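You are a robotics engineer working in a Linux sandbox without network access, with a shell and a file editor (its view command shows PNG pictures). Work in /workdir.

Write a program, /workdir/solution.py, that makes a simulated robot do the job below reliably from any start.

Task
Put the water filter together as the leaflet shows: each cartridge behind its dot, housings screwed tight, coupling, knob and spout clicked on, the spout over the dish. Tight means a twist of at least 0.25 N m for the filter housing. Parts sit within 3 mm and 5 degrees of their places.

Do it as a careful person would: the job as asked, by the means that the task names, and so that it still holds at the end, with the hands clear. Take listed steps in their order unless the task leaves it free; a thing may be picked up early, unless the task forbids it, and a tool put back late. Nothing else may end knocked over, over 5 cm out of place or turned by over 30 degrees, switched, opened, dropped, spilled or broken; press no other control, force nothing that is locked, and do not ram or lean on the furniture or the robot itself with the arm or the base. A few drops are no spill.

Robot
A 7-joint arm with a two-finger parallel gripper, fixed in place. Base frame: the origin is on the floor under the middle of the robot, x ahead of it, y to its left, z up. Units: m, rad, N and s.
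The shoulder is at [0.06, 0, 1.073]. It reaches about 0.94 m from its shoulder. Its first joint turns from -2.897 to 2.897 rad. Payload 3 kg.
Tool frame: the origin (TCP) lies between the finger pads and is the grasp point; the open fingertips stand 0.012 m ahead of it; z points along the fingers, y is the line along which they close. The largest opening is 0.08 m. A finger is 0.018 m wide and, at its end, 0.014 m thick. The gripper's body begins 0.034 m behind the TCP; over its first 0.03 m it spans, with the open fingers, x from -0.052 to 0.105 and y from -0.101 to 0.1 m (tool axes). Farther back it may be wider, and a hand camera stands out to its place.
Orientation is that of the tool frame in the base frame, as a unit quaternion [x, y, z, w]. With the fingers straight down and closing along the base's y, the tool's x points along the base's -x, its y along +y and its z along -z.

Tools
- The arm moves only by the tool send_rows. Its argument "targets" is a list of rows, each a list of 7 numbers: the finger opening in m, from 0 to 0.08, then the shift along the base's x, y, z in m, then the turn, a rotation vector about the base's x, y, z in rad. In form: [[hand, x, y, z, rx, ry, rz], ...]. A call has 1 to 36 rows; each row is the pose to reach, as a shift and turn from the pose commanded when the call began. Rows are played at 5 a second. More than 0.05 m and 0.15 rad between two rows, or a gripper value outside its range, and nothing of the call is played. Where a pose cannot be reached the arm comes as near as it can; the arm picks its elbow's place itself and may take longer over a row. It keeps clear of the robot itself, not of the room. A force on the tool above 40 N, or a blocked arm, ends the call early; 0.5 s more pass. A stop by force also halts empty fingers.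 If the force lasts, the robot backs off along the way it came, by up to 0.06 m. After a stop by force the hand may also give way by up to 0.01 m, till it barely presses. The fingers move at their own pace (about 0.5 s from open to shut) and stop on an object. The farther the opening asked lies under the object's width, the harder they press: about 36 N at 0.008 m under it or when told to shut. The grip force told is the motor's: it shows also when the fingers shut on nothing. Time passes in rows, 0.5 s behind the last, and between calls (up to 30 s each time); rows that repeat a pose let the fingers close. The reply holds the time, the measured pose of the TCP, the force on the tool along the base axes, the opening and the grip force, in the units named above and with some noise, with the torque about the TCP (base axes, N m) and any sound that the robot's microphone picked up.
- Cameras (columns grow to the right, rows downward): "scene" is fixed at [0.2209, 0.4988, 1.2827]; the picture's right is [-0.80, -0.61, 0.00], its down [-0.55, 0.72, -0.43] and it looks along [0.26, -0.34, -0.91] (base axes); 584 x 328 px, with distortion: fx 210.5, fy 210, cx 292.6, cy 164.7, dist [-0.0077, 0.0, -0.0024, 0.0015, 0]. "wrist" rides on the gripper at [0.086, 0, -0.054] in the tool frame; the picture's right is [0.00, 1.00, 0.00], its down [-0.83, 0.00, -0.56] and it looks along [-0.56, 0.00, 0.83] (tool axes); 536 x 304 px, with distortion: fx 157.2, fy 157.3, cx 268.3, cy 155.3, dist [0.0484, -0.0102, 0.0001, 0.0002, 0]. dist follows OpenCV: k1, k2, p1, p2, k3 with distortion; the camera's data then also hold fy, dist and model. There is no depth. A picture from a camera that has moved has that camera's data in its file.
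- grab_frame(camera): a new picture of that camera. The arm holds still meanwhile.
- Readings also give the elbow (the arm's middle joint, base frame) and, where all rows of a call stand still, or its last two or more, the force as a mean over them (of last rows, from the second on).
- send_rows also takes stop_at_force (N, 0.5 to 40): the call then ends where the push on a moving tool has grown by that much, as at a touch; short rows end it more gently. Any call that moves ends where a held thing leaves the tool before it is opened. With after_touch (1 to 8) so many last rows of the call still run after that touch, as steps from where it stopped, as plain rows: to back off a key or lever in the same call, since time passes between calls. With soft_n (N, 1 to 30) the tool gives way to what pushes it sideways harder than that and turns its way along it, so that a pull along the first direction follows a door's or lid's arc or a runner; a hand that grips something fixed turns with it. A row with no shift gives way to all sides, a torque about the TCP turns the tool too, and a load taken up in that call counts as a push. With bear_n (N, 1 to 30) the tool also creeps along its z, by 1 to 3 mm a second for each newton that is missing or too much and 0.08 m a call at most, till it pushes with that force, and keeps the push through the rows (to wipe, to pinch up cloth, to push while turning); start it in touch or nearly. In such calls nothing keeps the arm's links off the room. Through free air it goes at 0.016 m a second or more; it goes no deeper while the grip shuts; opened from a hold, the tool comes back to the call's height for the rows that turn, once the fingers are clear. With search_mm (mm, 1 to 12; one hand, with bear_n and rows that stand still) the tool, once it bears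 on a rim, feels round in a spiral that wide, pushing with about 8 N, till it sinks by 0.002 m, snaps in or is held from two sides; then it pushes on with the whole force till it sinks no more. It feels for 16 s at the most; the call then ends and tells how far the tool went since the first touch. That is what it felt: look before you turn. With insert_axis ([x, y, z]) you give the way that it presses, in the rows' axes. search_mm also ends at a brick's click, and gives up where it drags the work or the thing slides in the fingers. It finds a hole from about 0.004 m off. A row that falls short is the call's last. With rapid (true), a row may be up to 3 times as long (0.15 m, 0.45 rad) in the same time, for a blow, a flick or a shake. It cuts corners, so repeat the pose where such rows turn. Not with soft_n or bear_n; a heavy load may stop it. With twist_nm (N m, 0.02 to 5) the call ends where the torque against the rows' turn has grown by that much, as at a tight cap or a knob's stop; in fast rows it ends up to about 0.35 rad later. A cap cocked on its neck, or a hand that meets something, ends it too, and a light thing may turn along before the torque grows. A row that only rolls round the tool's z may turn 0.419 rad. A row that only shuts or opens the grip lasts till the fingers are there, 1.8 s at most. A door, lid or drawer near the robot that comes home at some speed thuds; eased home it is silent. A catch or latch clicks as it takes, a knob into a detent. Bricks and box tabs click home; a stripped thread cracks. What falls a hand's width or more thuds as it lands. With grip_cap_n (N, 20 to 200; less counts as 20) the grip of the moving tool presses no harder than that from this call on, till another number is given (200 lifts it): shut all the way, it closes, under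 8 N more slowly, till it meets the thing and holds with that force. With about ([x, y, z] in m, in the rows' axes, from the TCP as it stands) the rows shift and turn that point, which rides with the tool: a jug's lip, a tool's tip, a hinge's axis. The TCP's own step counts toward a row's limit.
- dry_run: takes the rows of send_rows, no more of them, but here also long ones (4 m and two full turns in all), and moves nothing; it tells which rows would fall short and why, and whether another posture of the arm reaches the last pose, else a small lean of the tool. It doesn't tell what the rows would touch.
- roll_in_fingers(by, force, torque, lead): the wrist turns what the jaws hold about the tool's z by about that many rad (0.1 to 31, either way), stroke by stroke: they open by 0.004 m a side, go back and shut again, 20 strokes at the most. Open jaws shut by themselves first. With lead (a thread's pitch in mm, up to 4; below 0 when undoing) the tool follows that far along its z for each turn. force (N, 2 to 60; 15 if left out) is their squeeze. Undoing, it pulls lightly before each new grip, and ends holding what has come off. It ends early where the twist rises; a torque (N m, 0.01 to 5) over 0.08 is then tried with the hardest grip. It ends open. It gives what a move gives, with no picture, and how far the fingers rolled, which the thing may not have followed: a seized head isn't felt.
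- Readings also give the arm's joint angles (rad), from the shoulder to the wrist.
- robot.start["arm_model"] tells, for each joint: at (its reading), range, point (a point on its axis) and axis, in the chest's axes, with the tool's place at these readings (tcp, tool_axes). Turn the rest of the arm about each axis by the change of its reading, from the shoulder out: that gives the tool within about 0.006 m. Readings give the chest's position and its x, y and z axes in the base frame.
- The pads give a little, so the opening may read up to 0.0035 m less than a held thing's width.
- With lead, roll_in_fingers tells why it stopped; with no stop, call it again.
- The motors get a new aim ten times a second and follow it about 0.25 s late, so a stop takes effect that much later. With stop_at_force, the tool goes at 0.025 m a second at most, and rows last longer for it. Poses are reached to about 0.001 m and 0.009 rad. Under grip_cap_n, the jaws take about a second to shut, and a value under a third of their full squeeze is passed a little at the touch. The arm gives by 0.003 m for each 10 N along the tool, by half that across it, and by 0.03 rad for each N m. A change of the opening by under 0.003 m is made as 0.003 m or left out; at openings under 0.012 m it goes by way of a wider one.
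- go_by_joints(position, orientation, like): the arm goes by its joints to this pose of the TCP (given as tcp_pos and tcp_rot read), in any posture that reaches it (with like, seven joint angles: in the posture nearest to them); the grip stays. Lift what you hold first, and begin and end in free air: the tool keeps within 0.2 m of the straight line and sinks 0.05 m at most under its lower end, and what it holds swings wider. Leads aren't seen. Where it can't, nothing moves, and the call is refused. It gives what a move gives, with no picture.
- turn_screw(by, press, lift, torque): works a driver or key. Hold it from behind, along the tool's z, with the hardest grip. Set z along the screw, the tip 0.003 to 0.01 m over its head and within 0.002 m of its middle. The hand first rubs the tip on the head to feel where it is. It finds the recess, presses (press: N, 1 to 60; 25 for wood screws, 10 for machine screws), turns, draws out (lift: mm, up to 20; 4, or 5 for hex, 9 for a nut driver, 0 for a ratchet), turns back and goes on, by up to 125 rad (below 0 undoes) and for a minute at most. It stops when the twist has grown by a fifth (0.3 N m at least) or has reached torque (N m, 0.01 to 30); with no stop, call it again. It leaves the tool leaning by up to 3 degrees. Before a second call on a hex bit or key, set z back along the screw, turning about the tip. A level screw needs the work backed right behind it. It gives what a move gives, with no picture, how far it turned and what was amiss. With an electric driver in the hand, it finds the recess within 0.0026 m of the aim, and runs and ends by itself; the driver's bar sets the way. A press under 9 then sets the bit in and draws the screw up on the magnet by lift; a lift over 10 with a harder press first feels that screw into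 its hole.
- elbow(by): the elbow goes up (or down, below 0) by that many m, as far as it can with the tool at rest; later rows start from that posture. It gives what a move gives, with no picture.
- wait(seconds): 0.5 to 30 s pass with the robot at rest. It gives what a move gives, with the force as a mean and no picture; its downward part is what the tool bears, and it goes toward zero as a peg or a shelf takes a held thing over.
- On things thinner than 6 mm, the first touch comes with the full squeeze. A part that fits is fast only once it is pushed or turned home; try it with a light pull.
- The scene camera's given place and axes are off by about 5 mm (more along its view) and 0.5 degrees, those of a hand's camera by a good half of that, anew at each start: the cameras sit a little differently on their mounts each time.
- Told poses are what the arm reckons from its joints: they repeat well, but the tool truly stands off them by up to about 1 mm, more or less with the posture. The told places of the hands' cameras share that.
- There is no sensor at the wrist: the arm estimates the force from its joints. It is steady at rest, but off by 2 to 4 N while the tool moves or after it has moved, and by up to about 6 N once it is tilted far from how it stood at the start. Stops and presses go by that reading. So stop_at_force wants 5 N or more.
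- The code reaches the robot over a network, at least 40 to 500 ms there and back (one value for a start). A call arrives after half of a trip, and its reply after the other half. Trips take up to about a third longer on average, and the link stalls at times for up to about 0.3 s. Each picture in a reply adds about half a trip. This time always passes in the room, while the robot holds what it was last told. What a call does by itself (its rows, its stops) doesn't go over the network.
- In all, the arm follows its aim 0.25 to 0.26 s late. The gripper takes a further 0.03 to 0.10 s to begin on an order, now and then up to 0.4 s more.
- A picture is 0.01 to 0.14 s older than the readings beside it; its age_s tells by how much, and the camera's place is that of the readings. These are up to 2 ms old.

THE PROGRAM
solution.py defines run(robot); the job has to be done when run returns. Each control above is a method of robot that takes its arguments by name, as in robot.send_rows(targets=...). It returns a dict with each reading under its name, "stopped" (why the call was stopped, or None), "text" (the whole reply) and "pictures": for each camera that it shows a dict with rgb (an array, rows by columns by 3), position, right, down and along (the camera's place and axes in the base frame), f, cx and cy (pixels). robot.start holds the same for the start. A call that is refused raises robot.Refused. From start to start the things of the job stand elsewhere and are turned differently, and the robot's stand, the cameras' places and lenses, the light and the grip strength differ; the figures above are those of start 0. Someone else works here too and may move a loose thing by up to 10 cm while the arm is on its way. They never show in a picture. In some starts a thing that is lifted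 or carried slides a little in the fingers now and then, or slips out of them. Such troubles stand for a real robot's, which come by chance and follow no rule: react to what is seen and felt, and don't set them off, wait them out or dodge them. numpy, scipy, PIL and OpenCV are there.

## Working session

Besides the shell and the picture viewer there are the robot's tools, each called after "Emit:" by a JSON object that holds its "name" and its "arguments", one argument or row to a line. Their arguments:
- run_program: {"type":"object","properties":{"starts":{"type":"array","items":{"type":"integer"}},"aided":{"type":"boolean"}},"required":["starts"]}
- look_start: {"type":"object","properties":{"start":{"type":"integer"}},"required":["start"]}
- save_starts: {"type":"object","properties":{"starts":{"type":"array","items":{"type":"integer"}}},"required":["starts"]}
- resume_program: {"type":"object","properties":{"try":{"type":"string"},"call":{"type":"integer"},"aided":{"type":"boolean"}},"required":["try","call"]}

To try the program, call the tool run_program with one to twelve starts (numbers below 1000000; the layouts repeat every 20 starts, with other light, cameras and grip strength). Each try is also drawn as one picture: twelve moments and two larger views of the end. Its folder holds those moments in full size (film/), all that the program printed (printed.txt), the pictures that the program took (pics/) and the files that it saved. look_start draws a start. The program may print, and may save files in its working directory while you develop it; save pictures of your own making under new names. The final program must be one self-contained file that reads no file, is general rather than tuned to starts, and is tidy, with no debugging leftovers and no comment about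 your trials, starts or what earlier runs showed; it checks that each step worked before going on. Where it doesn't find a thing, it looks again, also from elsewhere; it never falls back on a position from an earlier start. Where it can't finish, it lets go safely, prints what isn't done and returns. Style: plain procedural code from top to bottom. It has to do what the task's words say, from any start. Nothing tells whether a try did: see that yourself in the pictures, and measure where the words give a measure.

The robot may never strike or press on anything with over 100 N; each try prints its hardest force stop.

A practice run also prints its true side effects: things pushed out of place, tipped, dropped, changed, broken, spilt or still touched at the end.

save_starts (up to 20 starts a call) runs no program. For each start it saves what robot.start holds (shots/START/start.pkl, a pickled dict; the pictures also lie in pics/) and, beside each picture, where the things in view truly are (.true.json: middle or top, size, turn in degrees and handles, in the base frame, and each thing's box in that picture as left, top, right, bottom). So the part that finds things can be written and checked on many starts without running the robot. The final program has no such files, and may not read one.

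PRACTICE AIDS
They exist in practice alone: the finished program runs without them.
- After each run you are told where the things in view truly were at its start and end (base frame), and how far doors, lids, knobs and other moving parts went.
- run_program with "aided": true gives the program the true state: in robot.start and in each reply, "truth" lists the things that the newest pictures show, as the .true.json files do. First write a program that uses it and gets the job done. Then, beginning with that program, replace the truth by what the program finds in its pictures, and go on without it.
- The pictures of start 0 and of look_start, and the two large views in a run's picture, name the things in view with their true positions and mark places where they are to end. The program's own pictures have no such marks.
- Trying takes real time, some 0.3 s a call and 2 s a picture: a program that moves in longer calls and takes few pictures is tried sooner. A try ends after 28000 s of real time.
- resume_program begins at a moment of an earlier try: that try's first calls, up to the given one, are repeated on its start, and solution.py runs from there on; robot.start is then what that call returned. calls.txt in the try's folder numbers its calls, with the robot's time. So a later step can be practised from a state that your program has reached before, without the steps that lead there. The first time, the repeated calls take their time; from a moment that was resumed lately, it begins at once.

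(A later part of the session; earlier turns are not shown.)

```bash
cd /workdir && cat src/e_track.py
```

```text
# ---------------------------------------------------------------- keeping track of the things

FITTED = {}
MISSED = set()
CARTRIDGES = ("sediment", "carbon", "ceramic")
TALL = CARTRIDGES + ("housing", "spout")
# The likeness below which a thing doesn't count as seen.
FAINT = {"dish": 0.3, "grille": 0.23, "housing": 0.33, "spout": 0.38, "base": 0.27, "sediment": 0.36}


def seen(thing, score):
    return score > FAINT.get(thing["kind"], 0.4)


def assembly():
    """The base and the parts on it as one thing."""
    shape = dict(SHAPES["base"], tubes=list(SHAPES["base"]["tubes"]))
    for name, local in FITTED.items():
        x, y, z = local / MM
        shape["tubes"] += [(x, y, z + foot, z + top, *rest) for _, _, foot, top, *rest in shape_of(WORLD[name])["tubes"]]
    return dict(WORLD["base"], shape=shape)


def set_base(base):
    WORLD["base"] = make_thing("base", base["pos"], base["rot"])
    for name, local in FITTED.items():
        WORLD[name] = make_thing(WORLD[name]["kind"], place_in(base, local), base["rot"])


def hiders(view, *names):
    """What may stand in front of the named things in the view."""
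    things = [thing for thing in others_than(*names) if thing["kind"] in PAINT and "lost" not in thing]
    return things + ([held_in_world(HAND["held"], view["tcp"], view["tool"])] if HAND["held"] else [])


def track_base(view, reach, *ignored):
    """Find the base anew in the view; gives how far it was from where it was thought to be."""
    before, others = assembly(), hiders(view, "base", *FITTED, *ignored)
    base, score = locate([view], before, others, reach)
    debug("base", np.round((base["pos"] - before["pos"])[:2] * 1e3, 1), round(math.degrees(wrap(yaw_of(base) - yaw_of(before))), 2), round(score, 2))
    if not seen(base, score):
        turned = [dict(before, rot=turn(UP * angle) @ before["rot"]) for angle in np.arange(-0.4, 0.41, 0.08)]
        base, score = max((search([view], guess, others, 0.11) for guess in turned), key=lambda match: match[1])
        debug("BASE SEARCHED", base["pos"], score)
        if not seen(base, score):
            raise Trouble("the base isn't to be seen")
    set_base(base)
    return np.linalg.norm(place_in(base, SOCKET) - place_in(before, SOCKET)) + np.linalg.norm(base["pos"] - before["pos"])


def floor_at(spots):
    """The height of the table, a tray's floor or the base's top under each spot."""
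    floor = np.full(len(spots), TABLE)
    for tray in LAYOUT:
        floor[np.abs(((spots - WORLD[tray]["pos"]) @ WORLD[tray]["rot"])[:, :2]).max(1) < 0.123] += TRAY_FLOOR
    local = (spots - WORLD["base"]["pos"]) @ WORLD["base"]["rot"] / MM
    for low, high in SHAPES["base"]["boxes"]:
        floor[((local > low) & (local < high))[:, :2].all(1)] = TABLE + high[2] * MM
    return floor


def ground_under(thing):
    """The height at which the thing's foot stands at its place: on the floor there, or on its rails."""
    rests = [0]
    for tray, parts in LAYOUT.items():
        local = (thing["pos"] - WORLD[tray]["pos"]) @ WORLD[tray]["rot"] / MM
        rests += [z for name, (x, y, z) in parts.items() if name.split()[0] == thing["kind"]
                  and math.hypot(local[0] - x, (local[1] - y) * (0.3 if thing["kind"] == "seal" else 1)) < 13]
    return floor_at(thing["pos"][None])[0] + max(rests) * MM


def stands(thing):
    return tilt_of(thing) < (0.25 if thing["kind"] == "spout" else 0.05)


def track_part(views, name, reach, passing=False):
    """Find a loose part anew, near its place or else round about; gives whether it was seen, and marks it as lost if not.
    A faint likeness is enough right at its place, or in passing."""
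    before, others = WORLD[name], hiders(views[0], name)
    thing, score = locate(views, before, nearby(others, before, views), reach if stands(before) else 0.016)
    debug("part", name, np.round((thing["pos"] - before["pos"])[:2] * 1e3, 1), round(score, 2))
    if seen(thing, 1.7 * score) and np.linalg.norm(thing["pos"] - before["pos"]) < 0.003:
        WORLD[name] = thing
        return True
    if passing and seen(thing, 1.7 * score) and not seen(thing, score):
        return True
    if not seen(thing, score) and stands(before):
        moved, _ = search(views, before, others, 0.11)
        moved, better = locate(views, dict(moved, pos=np.r_[moved["pos"][:2], ground_under(moved)]), others, 0.01)
        debug("SEARCHED", name, np.round((moved["pos"] - before["pos"]) * 1e3, 1), round(score, 2), round(better, 2))
        if better > 1.5 * score:
            thing, score = moved, (0.75 if passing else 0.9) * better
    found = seen(thing, score if stands(before) else 1.3 * score)
    WORLD[name] = thing if found else dict(before, lost="unseen")
    return found


def track_around(view, spot, *ignored):
    """Follow the loose parts near the spot, so that the hand keeps clear of any that were moved."""
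    for name, thing in list(WORLD.items()):
        if (thing["kind"] in PAINT and name not in ("base", *FITTED, *ignored, *MISSED) and "lost" not in thing
                and np.linalg.norm((thing["pos"] - spot)[:2]) < 0.26 and well_shown(view, name)):
            track_part([view], name, 0.004, passing=True)


def well_shown(view, name):
    thing = WORLD[name]
    shown = len(seen_edges(view, thing, nearby(hiders(view, name), thing, [view]))[0])
    points = outline(thing, view["eye"])[0]
    return shown > 0.7 * (~covered(points, view["eye"], thing, -0.3)).sum()


def look_from(robot, pos, yaw, lean=0.0):
    """Take a picture from about this pose."""
    cloud = cloud_without()
    choices = [(spin, shift) for spin in (0, 0.3, -0.3) for shift in np.vstack([np.zeros(3), circle(0.06, 6), 0.06 * UP])]
    plan = plan_visit(np.array([pos + shift for _, shift in choices]), np.array([tool_down(yaw + spin, lean) for spin, _ in choices]),
                      np.array([abs(spin) + 10 * np.linalg.norm(shift) for spin, shift in choices]), 0.0, 0.08, cloud, HAND["held"])
    go_over(robot, plan, cloud)
    if np.linalg.norm(plan["hover"] - plan["top"]) > 0.001:
        go_down(robot, plan)
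    return look(robot)


def bearing_of(pos):
    return math.atan2(pos[1] - ARM["point"][0, 1], pos[0] - ARM["point"][0, 0])


def survey(robot):
    """Find the base, the trays and the leaflet from high above."""
    move(robot, np.r_[HAND["pos"][:2], 1.1])
    views = []
    for radius, lean, bearings in ((0.36, -0.15, (-0.45, 0.15, 0.75, 1.35)), (0.46, 0.0, (-1.2, -0.5, 0.2, 0.9, 1.6))):
        for bearing in sorted(bearings, reverse=bool(bearing_of(HAND["pos"]) > 0.45)):
            views.append(look_from(robot, ARM["point"][0] * [1, 1, 0] + radius * heading(bearing) + 1.1 * UP, bearing, lean))
        found = {"base": find_marks(views, "base", np.arange(0, 2 * math.pi, 0.05))}
        found.update({tray: find_marks(views, tray, yaw_of(found["base"][0]) + np.arange(-1, 1, 0.05)) for tray in LAYOUT})
        debug("marks", {name: round(score, 2) for name, (_, score) in found.items()})
        if all(score > 0.7 for _, score in found.values()):
            break
    for name, (thing, score) in found.items():
        if score < 0.62:
            raise Trouble(f"the {name} wasn't found")
        WORLD[name] = locate(views, thing, [])[0]
    set_leaflet(views)
    for tray in LAYOUT:
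        lay_out(tray)
    return views


def set_leaflet(views):
    """Where the leaflet isn't made out, the room right behind the base is kept clear."""
    leaflet, score = find_leaflet(views, WORLD["base"])
    debug("leaflet", score)
    WORLD["leaflet"] = leaflet if score > 0.8 else make_thing("leaflet", place_in(WORLD["base"], np.array([0.06, 0, 0])), WORLD["base"]["rot"])


def lay_out(tray):
    for name, local in LAYOUT[tray].items():
        lean = turn([0, -SPOUT_LEAN if name == "spout" else 0, 0])
        WORLD[name] = make_thing(name.split()[0], place_in(WORLD[tray], np.array(local) * MM) + TRAY_FLOOR * UP, WORLD[tray]["rot"] @ lean)


def study_base(robot, far_views):
    """Look at the base from several sides. That tells where the camera truly sits on the hand, and shows the dots."""
    views = []
    for local, spin, lean in (((-40, -15, 250), 0, 0.1), ((-40, -60, 230), -1.1, 0), ((-40, 30, 230), 1.1, 0),
                              ((-20, -60, 100), 0, 0), ((-70, 0, 110), 0, 0.25)):
        views.append(look_from(robot, place_in(WORLD["base"], np.array(local) * MM), yaw_of(WORLD["base"]) + spin, lean))
        track_base(views[-1], 0.012)
        views[-1]["base"] = WORLD["base"]["pos"]
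    views = [view for view in views if np.linalg.norm(view["base"] - WORLD["base"]["pos"]) < 0.025]
    base, share = fit_thing(views, WORLD["base"], [], TURNING, reaches=(8, 6, 4, 3, 2, 1.5, 1.25), calibrate=True)
    debug("camera", np.round(CAMERA["error"] * [1e3, 1e3, 1e3, 57.3, 57.3, 57.3], 2), share)
    set_base(base)
    set_leaflet([aim_view(view) for view in far_views[:4] + views[:3]])
    return views[-1]


def shade(view, points, white):
    """How much darker and how much more orange the points are than the white ones."""
    red, green, blue = np.log(np.median(sample(view["image"], project(view, points)), 0) + 8) \
        - np.log(np.median(sample(view["image"], project(view, white)), 0) + 8)
    return np.array([-(red + green + blue) / 3, red - blue])


def match_colours(shades):
    """Which cartridge each of three shades stands for: the most orange is ceramic, the darker of the others carbon."""
    debug("shades", np.round(np.array(shades, float), 2))
    ceramic = max(range(3), key=lambda i: shades[i][1])
    sediment, carbon = sorted(set(range(3)) - {ceramic}, key=lambda i: shades[i][0])
    return {"sediment": sediment, "carbon": carbon, "ceramic": ceramic}


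def read_dots(view):
    """For each cartridge, the neck behind its dot."""
    base = WORLD["base"]
    middles = [dot.mean(0) for dot in DOTS]
    inner = [place_in(base, (middle + 0.4 * (dot - middle)) * MM) for dot, middle in zip(DOTS, middles)]
    beside = [place_in(base, (middle + np.array([[0, -18, 0], [0, 18, 0]])) * MM) for middle in middles]
    return match_colours([shade(view, points, white) for points, white in zip(inner, beside)])


def study_tray(robot, tray, far_views):
    """Find the parts on a tray from close by."""
    middle = WORLD[tray]["pos"]
    facing = yaw_of(WORLD[tray])
    view = look_from(robot, np.r_[middle[:2] - 0.02 * heading(facing)[:2], 0.98], facing + wrap(bearing_of(middle) - facing) / 2, -0.1)
    WORLD[tray] = locate([view] + far_views, WORLD[tray], [])[0]
    lay_out(tray)
    laid = [WORLD[name]["pos"] for name in LAYOUT[tray]]
    if sum(track_part([view], name, 0.01, passing=True) for name in LAYOUT[tray]) < 6:
        raise Trouble(f"the parts on the {tray} weren't found")
    WORLD[tray]["pos"] = WORLD[tray]["pos"] + np.median([WORLD[name]["pos"] - pos for name, pos in zip(LAYOUT[tray], laid)], 0)
    if "spout" in LAYOUT[tray]:
        WORLD[tray]["holder"] = WORLD["spout"]["pos"]
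    else:
        things = [WORLD[name] for name in CARTRIDGES]
        fronts = [thing["pos"] + 0.0175 * unit((view["eye"] - thing["pos"]) * [1, 1, 0]) for thing in things]
        shades = [shade(view, front + np.outer(np.linspace(0.025, 0.07, 9), UP), place_in(thing, CARTRIDGE_TOP[1] * MM))
                  for front, thing in zip(fronts, things)]
        for name, i in match_colours(shades).items():
            WORLD[name] = dict(things[i], kind=name)


# ---------------------------------------------------------------- finding a part that has fallen

# The tilts (rad) in which a part may come to rest.
LYING, OVERTURNED = math.pi / 2, math.pi
TILTS = {"seal": (0, 0.25, 0.5), "dish": (0, 0.25, OVERTURNED), "grille": (0, 0.25), "spout": (LYING, -LYING),
         "knob": (0, LYING, OVERTURNED), "cap": (0, LYING, OVERTURNED)}
TUMBLING = freedom((0.005, 0.005, 0.005), (0.08, 0.08, 0.15))
SEARCH_SPOTS = [("base", -0.03, 0), ("small tray", 0, 0), ("big tray", 0, 0), ("big tray", 0.22, 0.1), ("big tray", 0.05, 0.3),
                ("small tray", 0.22, 0)]
MISTAKEN = []
BARE_SPOUT = {"wires": [(path([[0, 0, 0]] + SPOUT_BENDS, 5), 6.0)]}


def middle_of(thing):
    balls = cloud_of(thing)[:, :3]
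    return (balls.min(0) + balls.max(0)) / 2


def lowest_of(thing):
    balls = cloud_of(thing)
    return (balls[:, 2] - balls[:, 3]).min()


def rest_poses(kind):
    """The part in each pose of rest, on a floor through the origin."""
    poses = []
    for tilt in TILTS.get(kind, (0, LYING)):
        count = 1 if abs(math.sin(tilt)) < 0.1 else 36 if kind in TALL else 10
        for yaw in np.arange(count) * 2 * math.pi / count:
            thing = dict(make_thing(kind, np.zeros(3), turn(UP * yaw) @ turn([tilt, 0, 0])), shape=BARE_SPOUT if kind == "spout" else None)
            foot = -np.r_[middle_of(thing)[:2], lowest_of(thing)]
            lifts = (0, 0.008, 0.016) if tilt == 0 and kind in ("seal", "grille") else (0,)
            poses += [dict(thing, pos=foot + lift * UP) for lift in lifts]
    return poses


def blot_out(view, others, blur):
    """The view without the other parts and the edges of the trays and the base; blurred, near misses count too."""
    free, lines = np.ones((2,) + view["level"].shape, np.float32)
    for other in others:
        if other["kind"] in ("base", *LAYOUT):
            edges = [outline(other, view["eye"])[0]]
            for low, high in shape_of(other)["boxes"]:
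                for z in (low[2], high[2]):
                    corners = [[low[0], low[1], z], [low[0], high[1], z], [high[0], high[1], z], [high[0], low[1], z]]
                    edges.append(place_in(other, path(loop(corners), 3) * MM))
            edges = np.vstack(edges)
            balls, mask = np.c_[edges, np.zeros(len(edges))][~covered(edges, view["eye"], other, -0.3)], lines
        else:
            balls, mask = cloud_of(other), free
        sizes = (balls[:, 3] + 0.006) * view["focal"][0] / ((balls[:, :3] - view["eye"]) @ view["axes"][:, 2]).clip(0.05)
        for (x, y), size in zip(project(view, balls[:, :3]), sizes if mask is free else sizes.clip(0, 4)):
            cv2.circle(mask, (round(x), round(y)), round(size), 0.0 if mask is free else 0.15, -1)
    if not blur:
        return dict(view, crisp=[slope * lines[:, :, None] for slope in view["crisp"]])
    image = cv2.GaussianBlur(view["image"], (0, 0), blur)
    return dict(view, crisp=[slope * (free * lines)[:, :, None] for slope in slopes(image - 0.8 * cv2.GaussianBlur(image, (0, 0), 5.0))],
                tints={tint: cv2.GaussianBlur(level * free, (0, 0), blur) for tint, level in view["tints"].items()})


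def search_poses(views, last, others, spot, reach, step):
    """Look for a part in any pose on the floor round the spot, or upright on something under the place where it last
    was. Gives the matches with their likeness, the best first."""
    blurred, sharp = ([blot_out(view, others, blur) for view in views] for blur in (1.2, 0))
    tile, poses = square(8 * step, step), rest_poses(last["kind"])
    guesses = [(dict(last, pos=np.r_[last["pos"][:2], z]), tile / 3) for z in np.arange(TABLE, TABLE + 0.135, step) if tilt_of(last) < 0.5]
    for middle in square(reach, 17 * step) + spot * [1, 1, 0]:
        shifts = tile + np.outer(floor_at(middle + tile) - TABLE, UP)
        guesses += [(dict(pose, pos=pose["pos"] + middle + TABLE * UP), shifts) for pose in poses]
    found = []
    for guess, shifts in guesses:
        scores = shift_scores(blurred, guess, [], shifts)
        found.append((dict(guess, pos=guess["pos"] + shifts[scores.argmax()]), scores.max()))
    fits, middles = [], np.zeros((0, 3))
    for guess, _ in sorted(found, key=lambda match: -match[1]):
        if len(fits) < 24 and (np.linalg.norm(middles - middle_of(guess), axis=1) < 0.03).sum() < (6 if reach else 16):
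            middles = np.vstack([middles, middle_of(guess)])
            near = nearby([other for other in others if other["kind"] in PAINT], guess, views)
            thing, _ = fit_thing(views, guess, near, TUMBLING, middles[-1], (4, 3, 2, 1.5, 1.25))
            fits.append((thing, likeness(sharp, thing, near) * plausibility(thing)))
    return sorted(fits, key=lambda match: -match[1])


def plausibility(thing):
    """Long parts seldom come to lie on the base. Overturned, a dish shows a part of its edges, and a cap more of them."""
    if thing["kind"] in TALL and tilt_of(thing) > 1 and floor_at(middle_of(thing)[None])[0] > TABLE + 0.02:
        return 0.7
    return 1.0 if tilt_of(thing) < 2.6 else 0.93 if thing["kind"] == "dish" else 1.07


def level_off(views, thing, others):
    """A part that seems a little tilted is taken to stand level if that explains the views about as well."""
    if tilt_of(thing) > 0.5:
        return thing
    if thing["kind"] == "spout":
        return make_thing("spout", np.r_[thing["pos"][:2], ground_under(thing)], thing["rot"])
    level, _ = fit_thing(views, make_thing(thing["kind"], thing["pos"]), others, freedom((0.005, 0.005, 0.005)))
    for ground in (ground_under(level), floor_at(level["pos"][None])[0]):
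        if abs(level["pos"][2] - ground) < 0.004:
            level, _ = fit_thing(views, dict(level, pos=np.r_[level["pos"][:2], ground]), others, STANDING)
    return level if tilt_of(thing) < 0.1 or likeness(views, level, others) > 0.85 * likeness(views, thing, others) else thing


def look_round(robot, spot, height, lean):
    """Pictures of the spot from three sides."""
    out = (spot - ARM["point"][0]) * [1, 1, 0]
    over = ARM["point"][0] * [1, 1, 0] + unit(out) * np.clip(np.linalg.norm(out), 0.33, 0.74) + height * UP
    return [look_from(robot, over, bearing_of(spot) + spin, lean) for spin in (-1.0, 0.0, 1.0)]


def look_close(robot, name, guess):
    """Look from close by where a lost part may be; gives whether it is there."""
    middle = middle_of(guess)
    WORLD[name] = dict(guess, lost="unseen")
    views = look_round(robot, middle, middle[2] + (0.15 if guess["kind"] in TALL else 0.085), 0.0)
    thing, score = search_poses(views, guess, [other for other in others_than() if "lost" not in other], middle, 0, 0.003)[0]
    debug("NEAR", name, middle_of(thing), round(math.degrees(tilt_of(thing))), score, lost_truth(name))
    if seen(thing, score):
        thing.pop("lost", None)
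        WORLD[name] = level_off(views, thing, nearby(hiders(views[0], name), thing, views))
        debug("FOUND", name, WORLD[name]["pos"], round(math.degrees(tilt_of(WORLD[name]))))
    return seen(thing, score)


def find_again(robot, name, widely):
    """Look for a lost part where it last was, then from high above and at the likely matches; gives whether it was found."""
    last = WORLD[name]
    go_clear(robot)
    set_fingers(robot, 0.08)
    if last["lost"] == "unseen" and look_close(robot, name, last):
        return True
    spots = [middle_of(last)] + sorted((place_in(WORLD[tray], np.array([x, y, 0])) for tray, x, y in SEARCH_SPOTS if widely),
                                       key=lambda spot: np.linalg.norm(spot - last["pos"]))
    wrong = list(MISTAKEN)
    for spot in spots:
        views = look_round(robot, spot, 1.0, -0.15)
        track_around(views[1], spot)
        tries = 0
        for guess, score in search_poses(views, last, [other for other in others_than() if "lost" not in other], spot, 0.2, 0.006):
            if tries < 2 and seen(guess, 1.35 * score) and all(np.linalg.norm(middle_of(guess) - place) > 0.03 for place in wrong):
                debug("FAR", name, middle_of(guess), round(math.degrees(tilt_of(guess))), score, lost_truth(name))
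                if look_close(robot, name, guess):
                    return True
                tries += 1
                wrong.append(middle_of(guess))
    return False


def find_lost(robot, wanted):
    """Look for the lost parts. If the wanted one isn't found it is struck off; the others wait for their turn."""
    for name in list(WORLD):
        last = WORLD[name]
        if "lost" in last and not find_again(robot, name, name == wanted):
            WORLD[name] = make_thing(last["kind"], last["pos"], last["rot"])
            MISSED.add(name)
            if name == wanted:
                del WORLD[name]
                raise Trouble("it isn't to be found")
```

```bash
cd /workdir && sed -n 1,420p src/f_job.py
```

```text
# ---------------------------------------------------------------- taking a part

# For each kind (mm): the height of the grip over its foot, its width there, the opening for taking and for leaving it,
# how high it is held over its seat before it goes in, its top, and the push (N) that seats it.
CARTRIDGE_GRIP = (73, 36, 56, 56, 22, 102, 12)
GRIPS = {"dish": (22, 56, 76, 68, 13, 18, 12), "grille": (16.5, 48, 68, 60, 11, 8, 12), "knob": (19, 32, 52, 46, 21, 24, 30),
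         "coupling": (19, 19, 42, 36, 23, 28, 30), "seal": (12, 4, 22, 36, 19.5, 4, 0), "cap": (17.5, 28, 44, 44, 18, 18, 20),
         "housing": (128, 36, 56, 54, 113, 133, 0), "spout": (147, 12, 40, 36, 24, 174, 30),
         "sediment": CARTRIDGE_GRIP, "carbon": CARTRIDGE_GRIP, "ceramic": CARTRIDGE_GRIP}
SEAL_WALL = 0.024
NECK_TOP = 0.017
# Where a lying part can be gripped, the best first (mm): how far from its foot, and its width there.
CARTRIDGE_HANDLES = [(75, 36), (61, 36), (47, 36)]
HANDLES = {"dish": [(12, 56)], "grille": [(8, 48)], "knob": [(12, 32)], "coupling": [(12, 19)], "cap": [(9, 28)], "seal": [(2, 4)],
           "housing": [(126, 36), (92, 53), (65, 53)], "spout": [(128, 12), (105, 12), (80, 12)],
           "sediment": CARTRIDGE_HANDLES, "carbon": CARTRIDGE_HANDLES, "ceramic": CARTRIDGE_HANDLES}
# From this cost on, the hand comes too near to something.
CRAMPED = 6
YAWS = np.arange(-12, 12) * math.pi / 12
SPARE_SPOTS = [(0.19, -0.08), (0.19, 0), (0.19, 0.08), (0.08, 0.19), (0, 0.19)]
BLOCKED = []


def grip_of(kind):
    keys = ("height", "width", "take", "leave", "hover", "top")
    return dict(zip(keys, np.array(GRIPS[kind][:6]) * MM), push=GRIPS[kind][6])


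def hidden_share(things, eyes, others):
    """How much of each thing's outline the others hide from the eye that goes with it."""
    shares = []
    for thing, eye in zip(things, eyes):
        points = outline(thing, eye)[0][::4]
        shares.append(np.any([covered(points, eye, other, 1.0) for other in others] + [np.zeros(len(points))], 0).mean())
    return np.array(shares)


def standing_grips(thing):
    """The ways to grip a standing part: the tool's yaw and lean, the TCP's place from the part's foot, and a cost."""
    kind, height, bearing = thing["kind"], grip_of(thing["kind"])["height"], bearing_of(thing["pos"])
    if kind == "spout":
        tip_lean = math.asin(thing["rot"][2, 0])
        return [(yaw_of(thing) + math.pi + spin, lean - tip_lean, height * thing["rot"][:, 2], 4 * abs(spin) + 3 * lean)
                for spin in (0, 0.12, -0.12, 0.25, -0.25) for lean in (0, 0.15, 0.3)]
    if kind == "seal":
        raised = thing["pos"][2] > floor_at(thing["pos"][None])[0] + 0.004
        sides = yaw_of(WORLD["big tray"]) + np.array([1, -1]) * math.pi / 2 if raised else YAWS
        return [(yaw, 0, SEAL_WALL * heading(side) + height * UP, 0.3 * abs(wrap(yaw - bearing)))
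                for side in sides for yaw in (side + math.pi / 2, side - math.pi / 2)]
    return [(bearing + yaw, lean, (height + 0.005 * abs(lean)) * UP, 0.03 * yaw ** 2 + 4 * abs(lean))
            for yaw in YAWS for lean in (0, -0.2, 0.2, -0.4, 0.4, -0.55, -0.7)]


def ways_down(held):
    """The tool's leans at which the held part can be let go so that it comes to stand, or to lie if it was overturned.
    With each go the TCP's height over the floor and a cost."""
    kind, axis = held["kind"], held["rot"][:, 2]
    upright = 0.0 if kind == "seal" else math.atan2(-axis[0], -axis[2])
    leans = np.r_[upright, np.arange(-1.6, 1.01, 0.1)]
    rots, tilts, balls = np.array([tool_down(0, lean) for lean in leans]), np.abs(wrap(leans - upright)), cloud_of(held)
    touch = (balls[:, 3] - rots[:, 2] @ balls[:, :3].T).max(1)
    heights = np.max([touch, depth_of(HAND_BOXES, rots) + 0.009, depth_of(finger_boxes(0.08), rots)], 0)
    if kind in TALL or kind == "seal":
        good = (tilts == 0) & (heights < touch + 0.003)
    elif kind in ("dish", "grille"):
        good = tilts < 1.25
    else:
        good = (tilts < 0.5) | ((tilt_of(held["home"]) > 2.3) & (np.abs(tilts - LYING) < 0.3))
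    costs = 3 * tilts + 100 * (heights - touch) + 0.5 * leans ** 2
    good &= (leans > -1.61) & (leans < 1.01) & (heights < touch + 0.045)
    return sorted(np.c_[leans, heights, costs][good].tolist(), key=lambda way: way[2])[:3]


def fallen_grips(thing, along):
    """The ways to grip a fallen part so that it can be turned upright between the fingers' line; a seal goes by its high side."""
    kind, axis = thing["kind"], thing["rot"][:, 2]
    facing = math.atan2(axis[1], axis[0])
    if kind == "seal":
        return [(side + across, 0, thing["rot"] @ (SEAL_WALL * unit(heading(side) @ thing["rot"] * [1, 1, 0])) + 0.0115 * UP, abs(spin))
                for spin in (0, 0.3, -0.3, 0.6, -0.6, 1, -1) for side in [facing + math.pi + spin] for across in (LYING, -LYING)]
    handle = place_in(thing, UP * (-0.002 if tilt_of(thing) > 2.3 else along))
    floor, grips = floor_at(handle[None])[0], []
    for yaw in facing + (YAWS[::2] if tilt_of(thing) > 2.9 else np.array([0, math.pi])):
        for lean in (-0.75, -0.63, -0.5, -0.3, -0.15, 0, 0.15, 0.27, 0.35, 0.42):
            rot = tool_down(yaw, lean)
            sunk = max(0.0, floor + depth_of(finger_boxes(0.08), rot[None])[0] + 0.001 - handle[2]) / math.cos(lean)
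            for back in (sunk, 0.008) if sunk < 0.004 else (sunk,):
                tcp = handle - back * rot[:, 2]
                ways = ways_down(dict(make_thing(kind, (thing["pos"] - tcp) @ rot, rot.T @ thing["rot"]), home=thing))
                if ways:
                    own = hand_room(tcp[None], rot[None], cloud_of(thing), HAND_BOXES)[0]
                    blind = kind == "spout" and lean > 0
                    grips.append((yaw, lean, tcp - thing["pos"], ways[0][2] + gap_cost(own + 0.016) + (back > sunk) + 4 * blind))
    return grips


def plan_grips(thing, others, choices, opening):
    """The best of the ways to grip a part; the plan's grip is the TCP's place from the part's foot."""
    grip = grip_of(thing["kind"])
    rots = np.array([tool_down(yaw, lean) for yaw, lean, _, _ in choices])
    grips = np.array([choice[2] for choice in choices])
    goals = thing["pos"] + grips
    rise = max(0.03, grip["top"] + 0.022 - grip["height"]) if stands(thing) else 0.05
    eyes = goals + rise * UP + rots @ CAMERA["at"]
    near = [other for other in others if other["kind"] in GRIPS and np.linalg.norm((other["pos"] - thing["pos"])[:2]) < 0.14]
    dislike = np.array([choice[3] for choice in choices]) + 3 * hidden_share([thing] * len(eyes), eyes, near)
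    failed = sum(((np.linalg.norm(goals - pos, axis=1) < 0.011) & (np.abs(rots[:, :, 1] @ rot[:, 1]) > 0.9) for pos, rot in BLOCKED), 0)
    plan = plan_visit(goals, rots, dislike + 4 * failed, rise, opening, np.vstack([cloud_of(other) for other in others]))
    return dict(plan, grip=grips[plan["choice"]], foot=thing["pos"], opening=opening, tight=plan["cost"] - dislike[plan["choice"]])


def plan_take(thing, others):
    """The best way to take a part. Where room is short, other handles and a narrower opening are tried."""
    grip, plans = grip_of(thing["kind"]), []
    handles = [(0.0, grip["width"])] if stands(thing) else np.array(HANDLES[thing["kind"]]) * MM
    for spare in (grip["take"] - grip["width"], 0.009):
        for along, width in handles:
            choices = standing_grips(thing) if stands(thing) else fallen_grips(thing, along)
            if choices and not any(plan["tight"] < CRAMPED - 1 for plan in plans):
                plans.append(dict(plan_grips(thing, others, choices, width + spare), width=width))
    if not plans:
        raise Trouble("the part can't be stood up")
    return min(plans, key=lambda plan: plan["cost"])


def drag_out(robot, name):
    """Draw or roll a part that lies too close to something into the open, with the shut fingertips on top of it."""
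    thing, cloud = WORLD[name], cloud_without(name)
    balls, axis = cloud_of(thing), thing["rot"][:, 2]
    top = place_in(thing, UP * grip_of(thing["kind"])["top"] * 0.45) if tilt_of(thing) > 1 else middle_of(thing)
    top[2] = (balls[:, 2] + balls[:, 3])[np.linalg.norm((balls[:, :3] - top)[:, :2], axis=1) < 0.04].max()
    walls = cloud[(cloud[:, 2] > lowest_of(thing) + 0.003) & (cloud[:, 2] < top[2] + 0.03)]
    yaws = math.atan2(axis[1], axis[0]) + (YAWS[::6] if abs(axis[2]) < 0.5 else YAWS[::2])
    gaps = np.array([[np.linalg.norm(balls[:, None, :2] + far * heading(yaw)[:2] - walls[:, :2], axis=2).min()
                      for far in (0.008, 0.016, 0.024)] for yaw in yaws])
    choices = [(yaw, spin, 300 * (0.04 - min(0.04, gap[0] + gap[2], 3 * gap[1]))) for yaw, gap in zip(yaws, gaps) for spin in (LYING, -LYING)]
    plan = plan_visit(np.array([top + FINGERTIP * UP - 0.006 * heading(yaw) for yaw, _, _ in choices]),
                      np.array([tool_down(yaw + spin) for yaw, spin, _ in choices]), np.array([cost for _, _, cost in choices]), 0.03, 0.0, cloud)
    debug("DRAG", name, top, round(choices[plan["choice"]][0], 2), np.round(gaps * 1e3))
    go_over(robot, plan, cloud_without())
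    set_fingers(robot, 0.0)
    go_down(robot, plan)
    thing["lost"] = "unseen"
    if glide(robot, -0.036 * UP, pace=0.003, rest=2, stop_at_force=6):
        way = heading(choices[plan["choice"]][0])
        glide(robot, 0.036 * way, pace=0.002, rest=3, stop_at_force=20)
        thing["pos"] = thing["pos"] + 0.022 * way
    glide(robot, 0.006 * UP, pace=0.001)


def make_way(robot, name):
    """Make room for the hand at a part: set aside the tall neighbour that is most in the way, or else drag the part out."""
    thing = WORLD[name]
    tall = [other for other in WORLD if other not in (name, *FITTED) and WORLD[other]["kind"] in TALL and stands(WORLD[other])
            and np.linalg.norm((middle_of(WORLD[other]) - middle_of(thing))[:2]) < 0.17]
    if tall and plan_take(thing, others_than(name, *tall))["tight"] < CRAMPED:
        worst = max(tall, key=lambda other: plan_take(thing, others_than(name, *set(tall) - {other}))["cost"])
        debug("SET ASIDE", worst)
        if worst == "spout":
            swivel_spout(robot)
        else:
            grasp(robot, worst, False)
            lift(robot)
            set_down(robot, middle_of(thing))
    elif not (stands(thing) and thing["kind"] in TALL):
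        drag_out(robot, name)


def look_beside(robot, name):
    """Look at the spout across its bend, for only that shows how it leans."""
    thing = WORLD[name]
    yaw = min((yaw_of(thing) + side * 1.4 for side in (1, -1)), key=lambda yaw: abs(wrap(yaw - bearing_of(thing["pos"]))))
    view = look_from(robot, place_in(thing, np.array([-0.04, 0, 0.25])) - 0.06 * heading(yaw), yaw)
    track_part([view], name, 0.012, passing=True)
    return view


def go_to_part(robot, name, may_clear):
    """Bring the open fingers just over the part, wherever it is by then."""
    for attempt in range(9):
        find_lost(robot, name)
        beside = [look_beside(robot, name)] if name == "spout" and stands(WORLD[name]) else []
        if "lost" in WORLD[name]:
            continue
        cloud = cloud_without(name)
        plan = plan_take(WORLD[name], others_than(name))
        if plan["tight"] > CRAMPED and may_clear and attempt < 4:
            debug("CRAMPED", plan["tight"])
            make_way(robot, name)
            continue
        go_over(robot, plan, cloud_without())
        set_fingers(robot, plan["opening"])
        view = look(robot)
        if well_shown(view, name) and not track_part([view] + beside, name, 0.006, passing=True):
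            continue
        track_around(view, plan["goal"], name)
        if np.linalg.norm(WORLD[name]["pos"] - plan["foot"]) > 0.008 or np.abs(cloud_without(name) - cloud).max() > 0.012:
            continue
        go_down(robot, plan)
        if track_part([look(robot)] + beside, name, 0.008) and np.linalg.norm(WORLD[name]["pos"] - plan["foot"]) < 0.012:
            return plan
    raise Trouble(f"the {name} doesn't stay in view")


def grasp(robot, name, may_clear=True):
    plan = go_to_part(robot, name, may_clear)
    thing = WORLD[name]
    kind, grip = thing["kind"], grip_of(thing["kind"])
    goal = place_in(thing, grip["height"] * UP) if kind == "spout" and stands(thing) else thing["pos"] + plan["grip"]
    for _ in range(2):
        move(robot, np.r_[goal[:2], HAND["pos"][2] - 0.003], plan["rot"], pace=0.008)
    if move(robot, goal, plan["rot"], pace=0.005, rest=2, stop_at_force=10) and HAND["pos"][2] > goal[2] + 0.003:
        thing["lost"] = "unseen"
        BLOCKED.append((goal, plan["rot"]))
        raise Trouble(f"the fingers met something on the way to the {name}")
    set_fingers(robot, 0.0)
    if not max(0.0022, plan["width"] - 0.004) < HAND["width"] < plan["width"] + 0.0025:
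        set_fingers(robot, plan["opening"])
        thing["lost"] = "unseen"
        BLOCKED.append((goal, plan["rot"]))
        if kind in TALL and not stands(thing) and middle_of(thing)[2] > TABLE + 0.035:
            MISTAKEN.append(middle_of(thing))
        raise Trouble(f"the fingers didn't close on the {name} as they should")
    pos, rot = (thing["pos"] - HAND["pos"]) @ HAND["rot"], HAND["rot"].T @ thing["rot"]
    axis = unit(rot[:, 2] * [1, 0, 1])
    if kind == "seal":
        pos[1] = math.copysign(SEAL_WALL, pos[1]) if stands(thing) else pos[1]
    elif kind == "spout" and stands(thing):
        pos[1], rot = 0.0, np.stack([np.cross([0, -1, 0], axis), [0, -1, 0], axis], 1)
    else:
        pos[1], rot = 0.0, turn(np.cross(rot[:, 2], axis)) @ rot
    HAND["held"] = dict(make_thing(kind, pos, rot), name=name, width=HAND["width"], home=WORLD.pop(name))
    if stands(thing):
        measure_grip(look(robot))


def draw_spout(robot):
    """Draw the spout out of its holder. Its plug binds there when it leans, so it is righted first, and a picture
    has to show that the tray stayed down."""
    held, tray = HAND["held"], WORLD["small tray"]
    plug = place_in(held, 0.008 * UP)
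    pivot = HAND["pos"] + HAND["rot"] @ plug
    tray["holder"] = pivot - 0.008 * UP
    resting, plain = locate([look(robot)], tray, [])
    for lean in (0.015, 0.04, 0.0):
        axis = unit(UP - lean * tray["rot"][:, 0])
        rot = turn(np.cross((HAND["rot"] @ held["rot"])[:, 2], axis)) @ HAND["rot"]
        move(robot, pivot - rot @ plug, rot, pace=0.003, rest=2)
        glide(robot, 0.02 * axis, pace=0.004, rest=0)
        glide(robot, 0.028 * UP, pace=0.006, rest=2)
        score = locate([look(robot)], resting, [], 0.004)[1]
        debug("tray", round(plain, 2), round(score, 2))
        if score > 0.6 * plain:
            return
        move(robot, pivot - rot @ plug, rot, pace=0.004, rest=2, stop_at_force=15)
    let_go(robot)
    raise Trouble("it binds in its holder")


def lift(robot):
    """Draw the part that was just gripped off its place."""
    if HAND["held"]["kind"] == "spout" and stands(HAND["held"]["home"]):
        draw_spout(robot)
    else:
        glide(robot, 0.012 * UP, pace=0.005, rest=0)


def take(robot, name):
    """Get the part upright into the fingers; one that has fallen over is stood up first."""
    for _ in range(5):
        if not HAND["held"]:
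            grasp(robot, name)
            lift(robot)
        if stands(HAND["held"]["home"]):
            return
        set_down(robot)
    raise Trouble(f"the {name} won't stand")


def free_spots(held, shunned):
    """Places on and behind the trays where the held part has room to stand, each with the cost of taking it from there."""
    if held["kind"] == "spout":
        return [(WORLD["small tray"]["holder"], 0.0)]
    spots = [place_in(WORLD[tray], np.array(local) * MM) for tray in LAYOUT for local in LAYOUT[tray].values() if not local[2]]
    spots += [place_in(WORLD["big tray"], np.array([x, y, 0])) for x, y in SPARE_SPOTS] + [middle_of(held["home"])]
    cloud, radius = cloud_without(), max(tube[4] for tube in SHAPES[held["kind"]]["tubes"] + SHAPES[held["kind"]].get("glass", []))
    free = []
    for spot, floor in zip(spots, floor_at(np.array(spots))):
        if np.linalg.norm(cloud[:, :2] - spot[:2], axis=1).min() > radius * MM + 0.012 and np.linalg.norm(spot[:2]) < 0.85:
            thing = make_thing(held["kind"], np.r_[spot[:2], floor])
            near = 0.0 if shunned is None else 200 * max(0.0, 0.18 - np.linalg.norm((spot - shunned)[:2]))
            free.append((thing["pos"], plan_take(thing, others_than())["cost"] + 0.5 * (floor == TABLE) + near))
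    if not free:
        raise Trouble("there is no room to set it down")
    return sorted(free, key=lambda match: match[1])[:8]


def way_out(held, rots):
    """How far the fingers have to go back before they rise: a spout that was stood up reaches over one of them."""
    return -0.08 * unit(rots[..., 2] * [1, 1, 0]) * (held["kind"] == "spout" and abs(held["rot"][1, 0]) > 0.5)


def plan_set_down(held, cloud, shunned):
    choices = []
    for spot, cost in free_spots(held, shunned):
        for lean, height, more in ways_down(held):
            for rot in (tool_down(yaw, lean) for yaw in YAWS):
                choices.append(((spot - rot @ held["pos"]) * [1, 1, 0] + (spot[2] + height) * UP, rot, cost + more))
    if not choices:
        raise Trouble("it can't be set down as it is held")
    goals, rots, dislike = (np.array(column) for column in zip(*choices))
    opening = min(0.08, held["width"] + 0.02)
    if held["kind"] == "spout":
        backs, costs = goals + way_out(held, rots), np.full(len(goals), 30.0)
        q, index = postures(backs, rots)
        np.minimum.at(costs, index, posture_cost(q, cloud))
        balls = cloud_of(held)[:, :3]
        gaps = [np.linalg.norm((goal + balls[-30:] @ rot.T)[:, None] - cloud[:, :3], axis=2).min() for goal, rot in zip(goals, rots)]
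        dislike += costs + hand_cost(backs, rots, cloud, opening, load_boxes(None)) + gap_cost(np.array(gaps) - 0.012)
    return plan_visit(goals, rots, dislike, 0.05, opening, cloud, held)


def set_down(robot, shunned=None):
    """Stand the held part up in a free place, or the spout in its holder, and let go."""
    held = HAND["held"]
    kind, cloud = held["kind"], cloud_without()
    go_clear(robot)
    if kind in TALL:
        measure_held(look(robot))
    plan = plan_set_down(held, cloud, shunned)
    debug("SET DOWN", plan["goal"], round(plan["rot"][2, 2], 2))
    foot = plan["goal"] + plan["rot"] @ held["pos"]
    go_over(robot, plan, cloud)
    go_down(robot, plan)
    if kind not in TALL:
        move(robot, plan["goal"], plan["rot"], pace=0.004, rest=2, stop_at_force=10)
    for attempt in range(3 if kind in TALL else 0):
        for _ in range(2):
            measure_held(look(robot))
            rot = turn(np.cross((HAND["rot"] @ held["rot"])[:, 2], UP)) @ HAND["rot"]
            settle(robot, foot + 0.022 * UP - rot @ held["pos"], rot)
        touch_down(robot, 0.022)
        if kind == "spout" and foot_height() > foot[2] + 0.008:
            play(robot, np.zeros((30, 6)), bear_n=8, search_mm=6 + 3 * attempt, insert_axis=[0, 0, -1])
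        if kind != "spout" or foot_height() < foot[2] + 0.008:
            break
        glide(robot, UP * 0.01, pace=0.003)
    debug("letting go", np.round((HAND["pos"] + HAND["rot"] @ held["pos"] - foot) * 1e3, 1))
    let_go(robot)


def foot_height():
    return held_in_world(HAND["held"], HAND["pos"], HAND["rot"])["pos"][2]


def let_go(robot):
    """Open the fingers and draw them away; the part has to be looked for again."""
    held, HAND["held"] = HAND["held"], None
    WORLD[held["name"]] = dict(held_in_world(held, HAND["pos"], HAND["rot"]), lost="unseen")
    set_fingers(robot, HAND["width"] + 0.0045)
    set_fingers(robot, held["width"] + 0.02)
    if way_out(held, HAND["rot"]).any():
        HAND["plan"] = None
        glide(robot, way_out(held, HAND["rot"]), pace=0.006)
    go_clear(robot)


def swivel_spout(robot):
    """Turn the spout in its holder, so that it no longer reaches over the parts on its tray."""
    grasp(robot, "spout", False)
    held = HAND["held"]
    foot, facing = held_in_world(held, HAND["pos"], HAND["rot"])["pos"], yaw_of(held["home"])
    for spin, lean in ((0, 0), (-1.4, 0), (-2.8, 0), (-2.8, SPOUT_LEAN)):
        rot = turn(UP * (facing + spin)) @ turn([0, -lean, 0]) @ held["rot"].T
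        move(robot, foot - rot @ held["pos"], rot, pace=0.004)
    HAND["held"], WORLD["spout"] = None, held_in_world(held, HAND["pos"], HAND["rot"])
    set_fingers(robot, HAND["width"] + 0.0045)
    set_fingers(robot, grip_of("spout")["leave"])
    glide(robot, UP * 0.047, pace=0.008, rest=2)
    track_part([look(robot)], "spout", 0.008, passing=True)


def keep_held(view, thing):
    HAND["held"].update(pos=(thing["pos"] - view["tcp"]) @ view["tool"], rot=view["tool"].T @ thing["rot"])


def held_in_view(view):
    """The held part, to be told by its edges alone; what may hide it; and axes across the pads, between them and up the part."""
    held = HAND["held"]
    thing = held_in_world(held, view["tcp"], view["tool"])
    if held["kind"] != "seal":
        thing = dict(thing, kind="held", shape=shape_of(held))
    others = [WORLD["base"]] + [WORLD[name] for name in FITTED if held["kind"] != "housing"]
    between, up = view["tool"][:, 1], thing["rot"][:, 2]
    return thing, others, np.stack([unit(np.cross(between, up)), between, up], 1)


def measure_grip(view):
    """Measure where the fingers have the part while it still stands, so that its height is known."""
    before, others, axes = held_in_view(view)
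    spin = {"spout": (0.003, 0.03, 0), "seal": (0.01, 0.01, 0)}.get(HAND["held"]["kind"], (0, 0, 0))
    thing, share = fit_thing([view], before, others, freedom((0.003, 0.001, 0), spin, axes), pivot=view["tcp"])
    debug("grip", np.round((thing["pos"] - before["pos"]) @ view["tool"] * 1e3, 1), np.round(turn_of(thing["rot"] @ before["rot"].T) @ view["tool"], 3), round(share, 2), round(likeness([view], thing, others), 2), held_truth(view, thing))
    keep_held(view, thing)


def measure_held(view):
    """See whether the held part has slid along the fingers or, failing that, swung between them."""
    before, others, axes = held_in_view(view)
    long = grip_of(HAND["held"]["kind"])["top"] > 0.05
    slides = np.outer(np.arange(-0.012, 0.0085, 0.0005), axes[:, 2])
    scores = shift_scores([view], before, others, slides) * (1 - 8 * np.linalg.norm(slides, axis=1))
    thing, share = fit_thing([view], dict(before, pos=before["pos"] + slides[scores.argmax()]), others,
                             freedom((0, 0.0005, 0.002), (0.003 * long, 0.01 * long, 0), axes), pivot=view["tcp"])
    if HAND["held"]["kind"] == "seal":
        thing, share = fit_thing([view], before, others, freedom((0.0003, 0.0005, 0.002), (0.02, 0.01, 0), axes), pivot=view["tcp"])
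    score = likeness([view], thing, others)
    shifts = square(0.008, 0.001) @ axes[:, [0, 2, 1]].T
```

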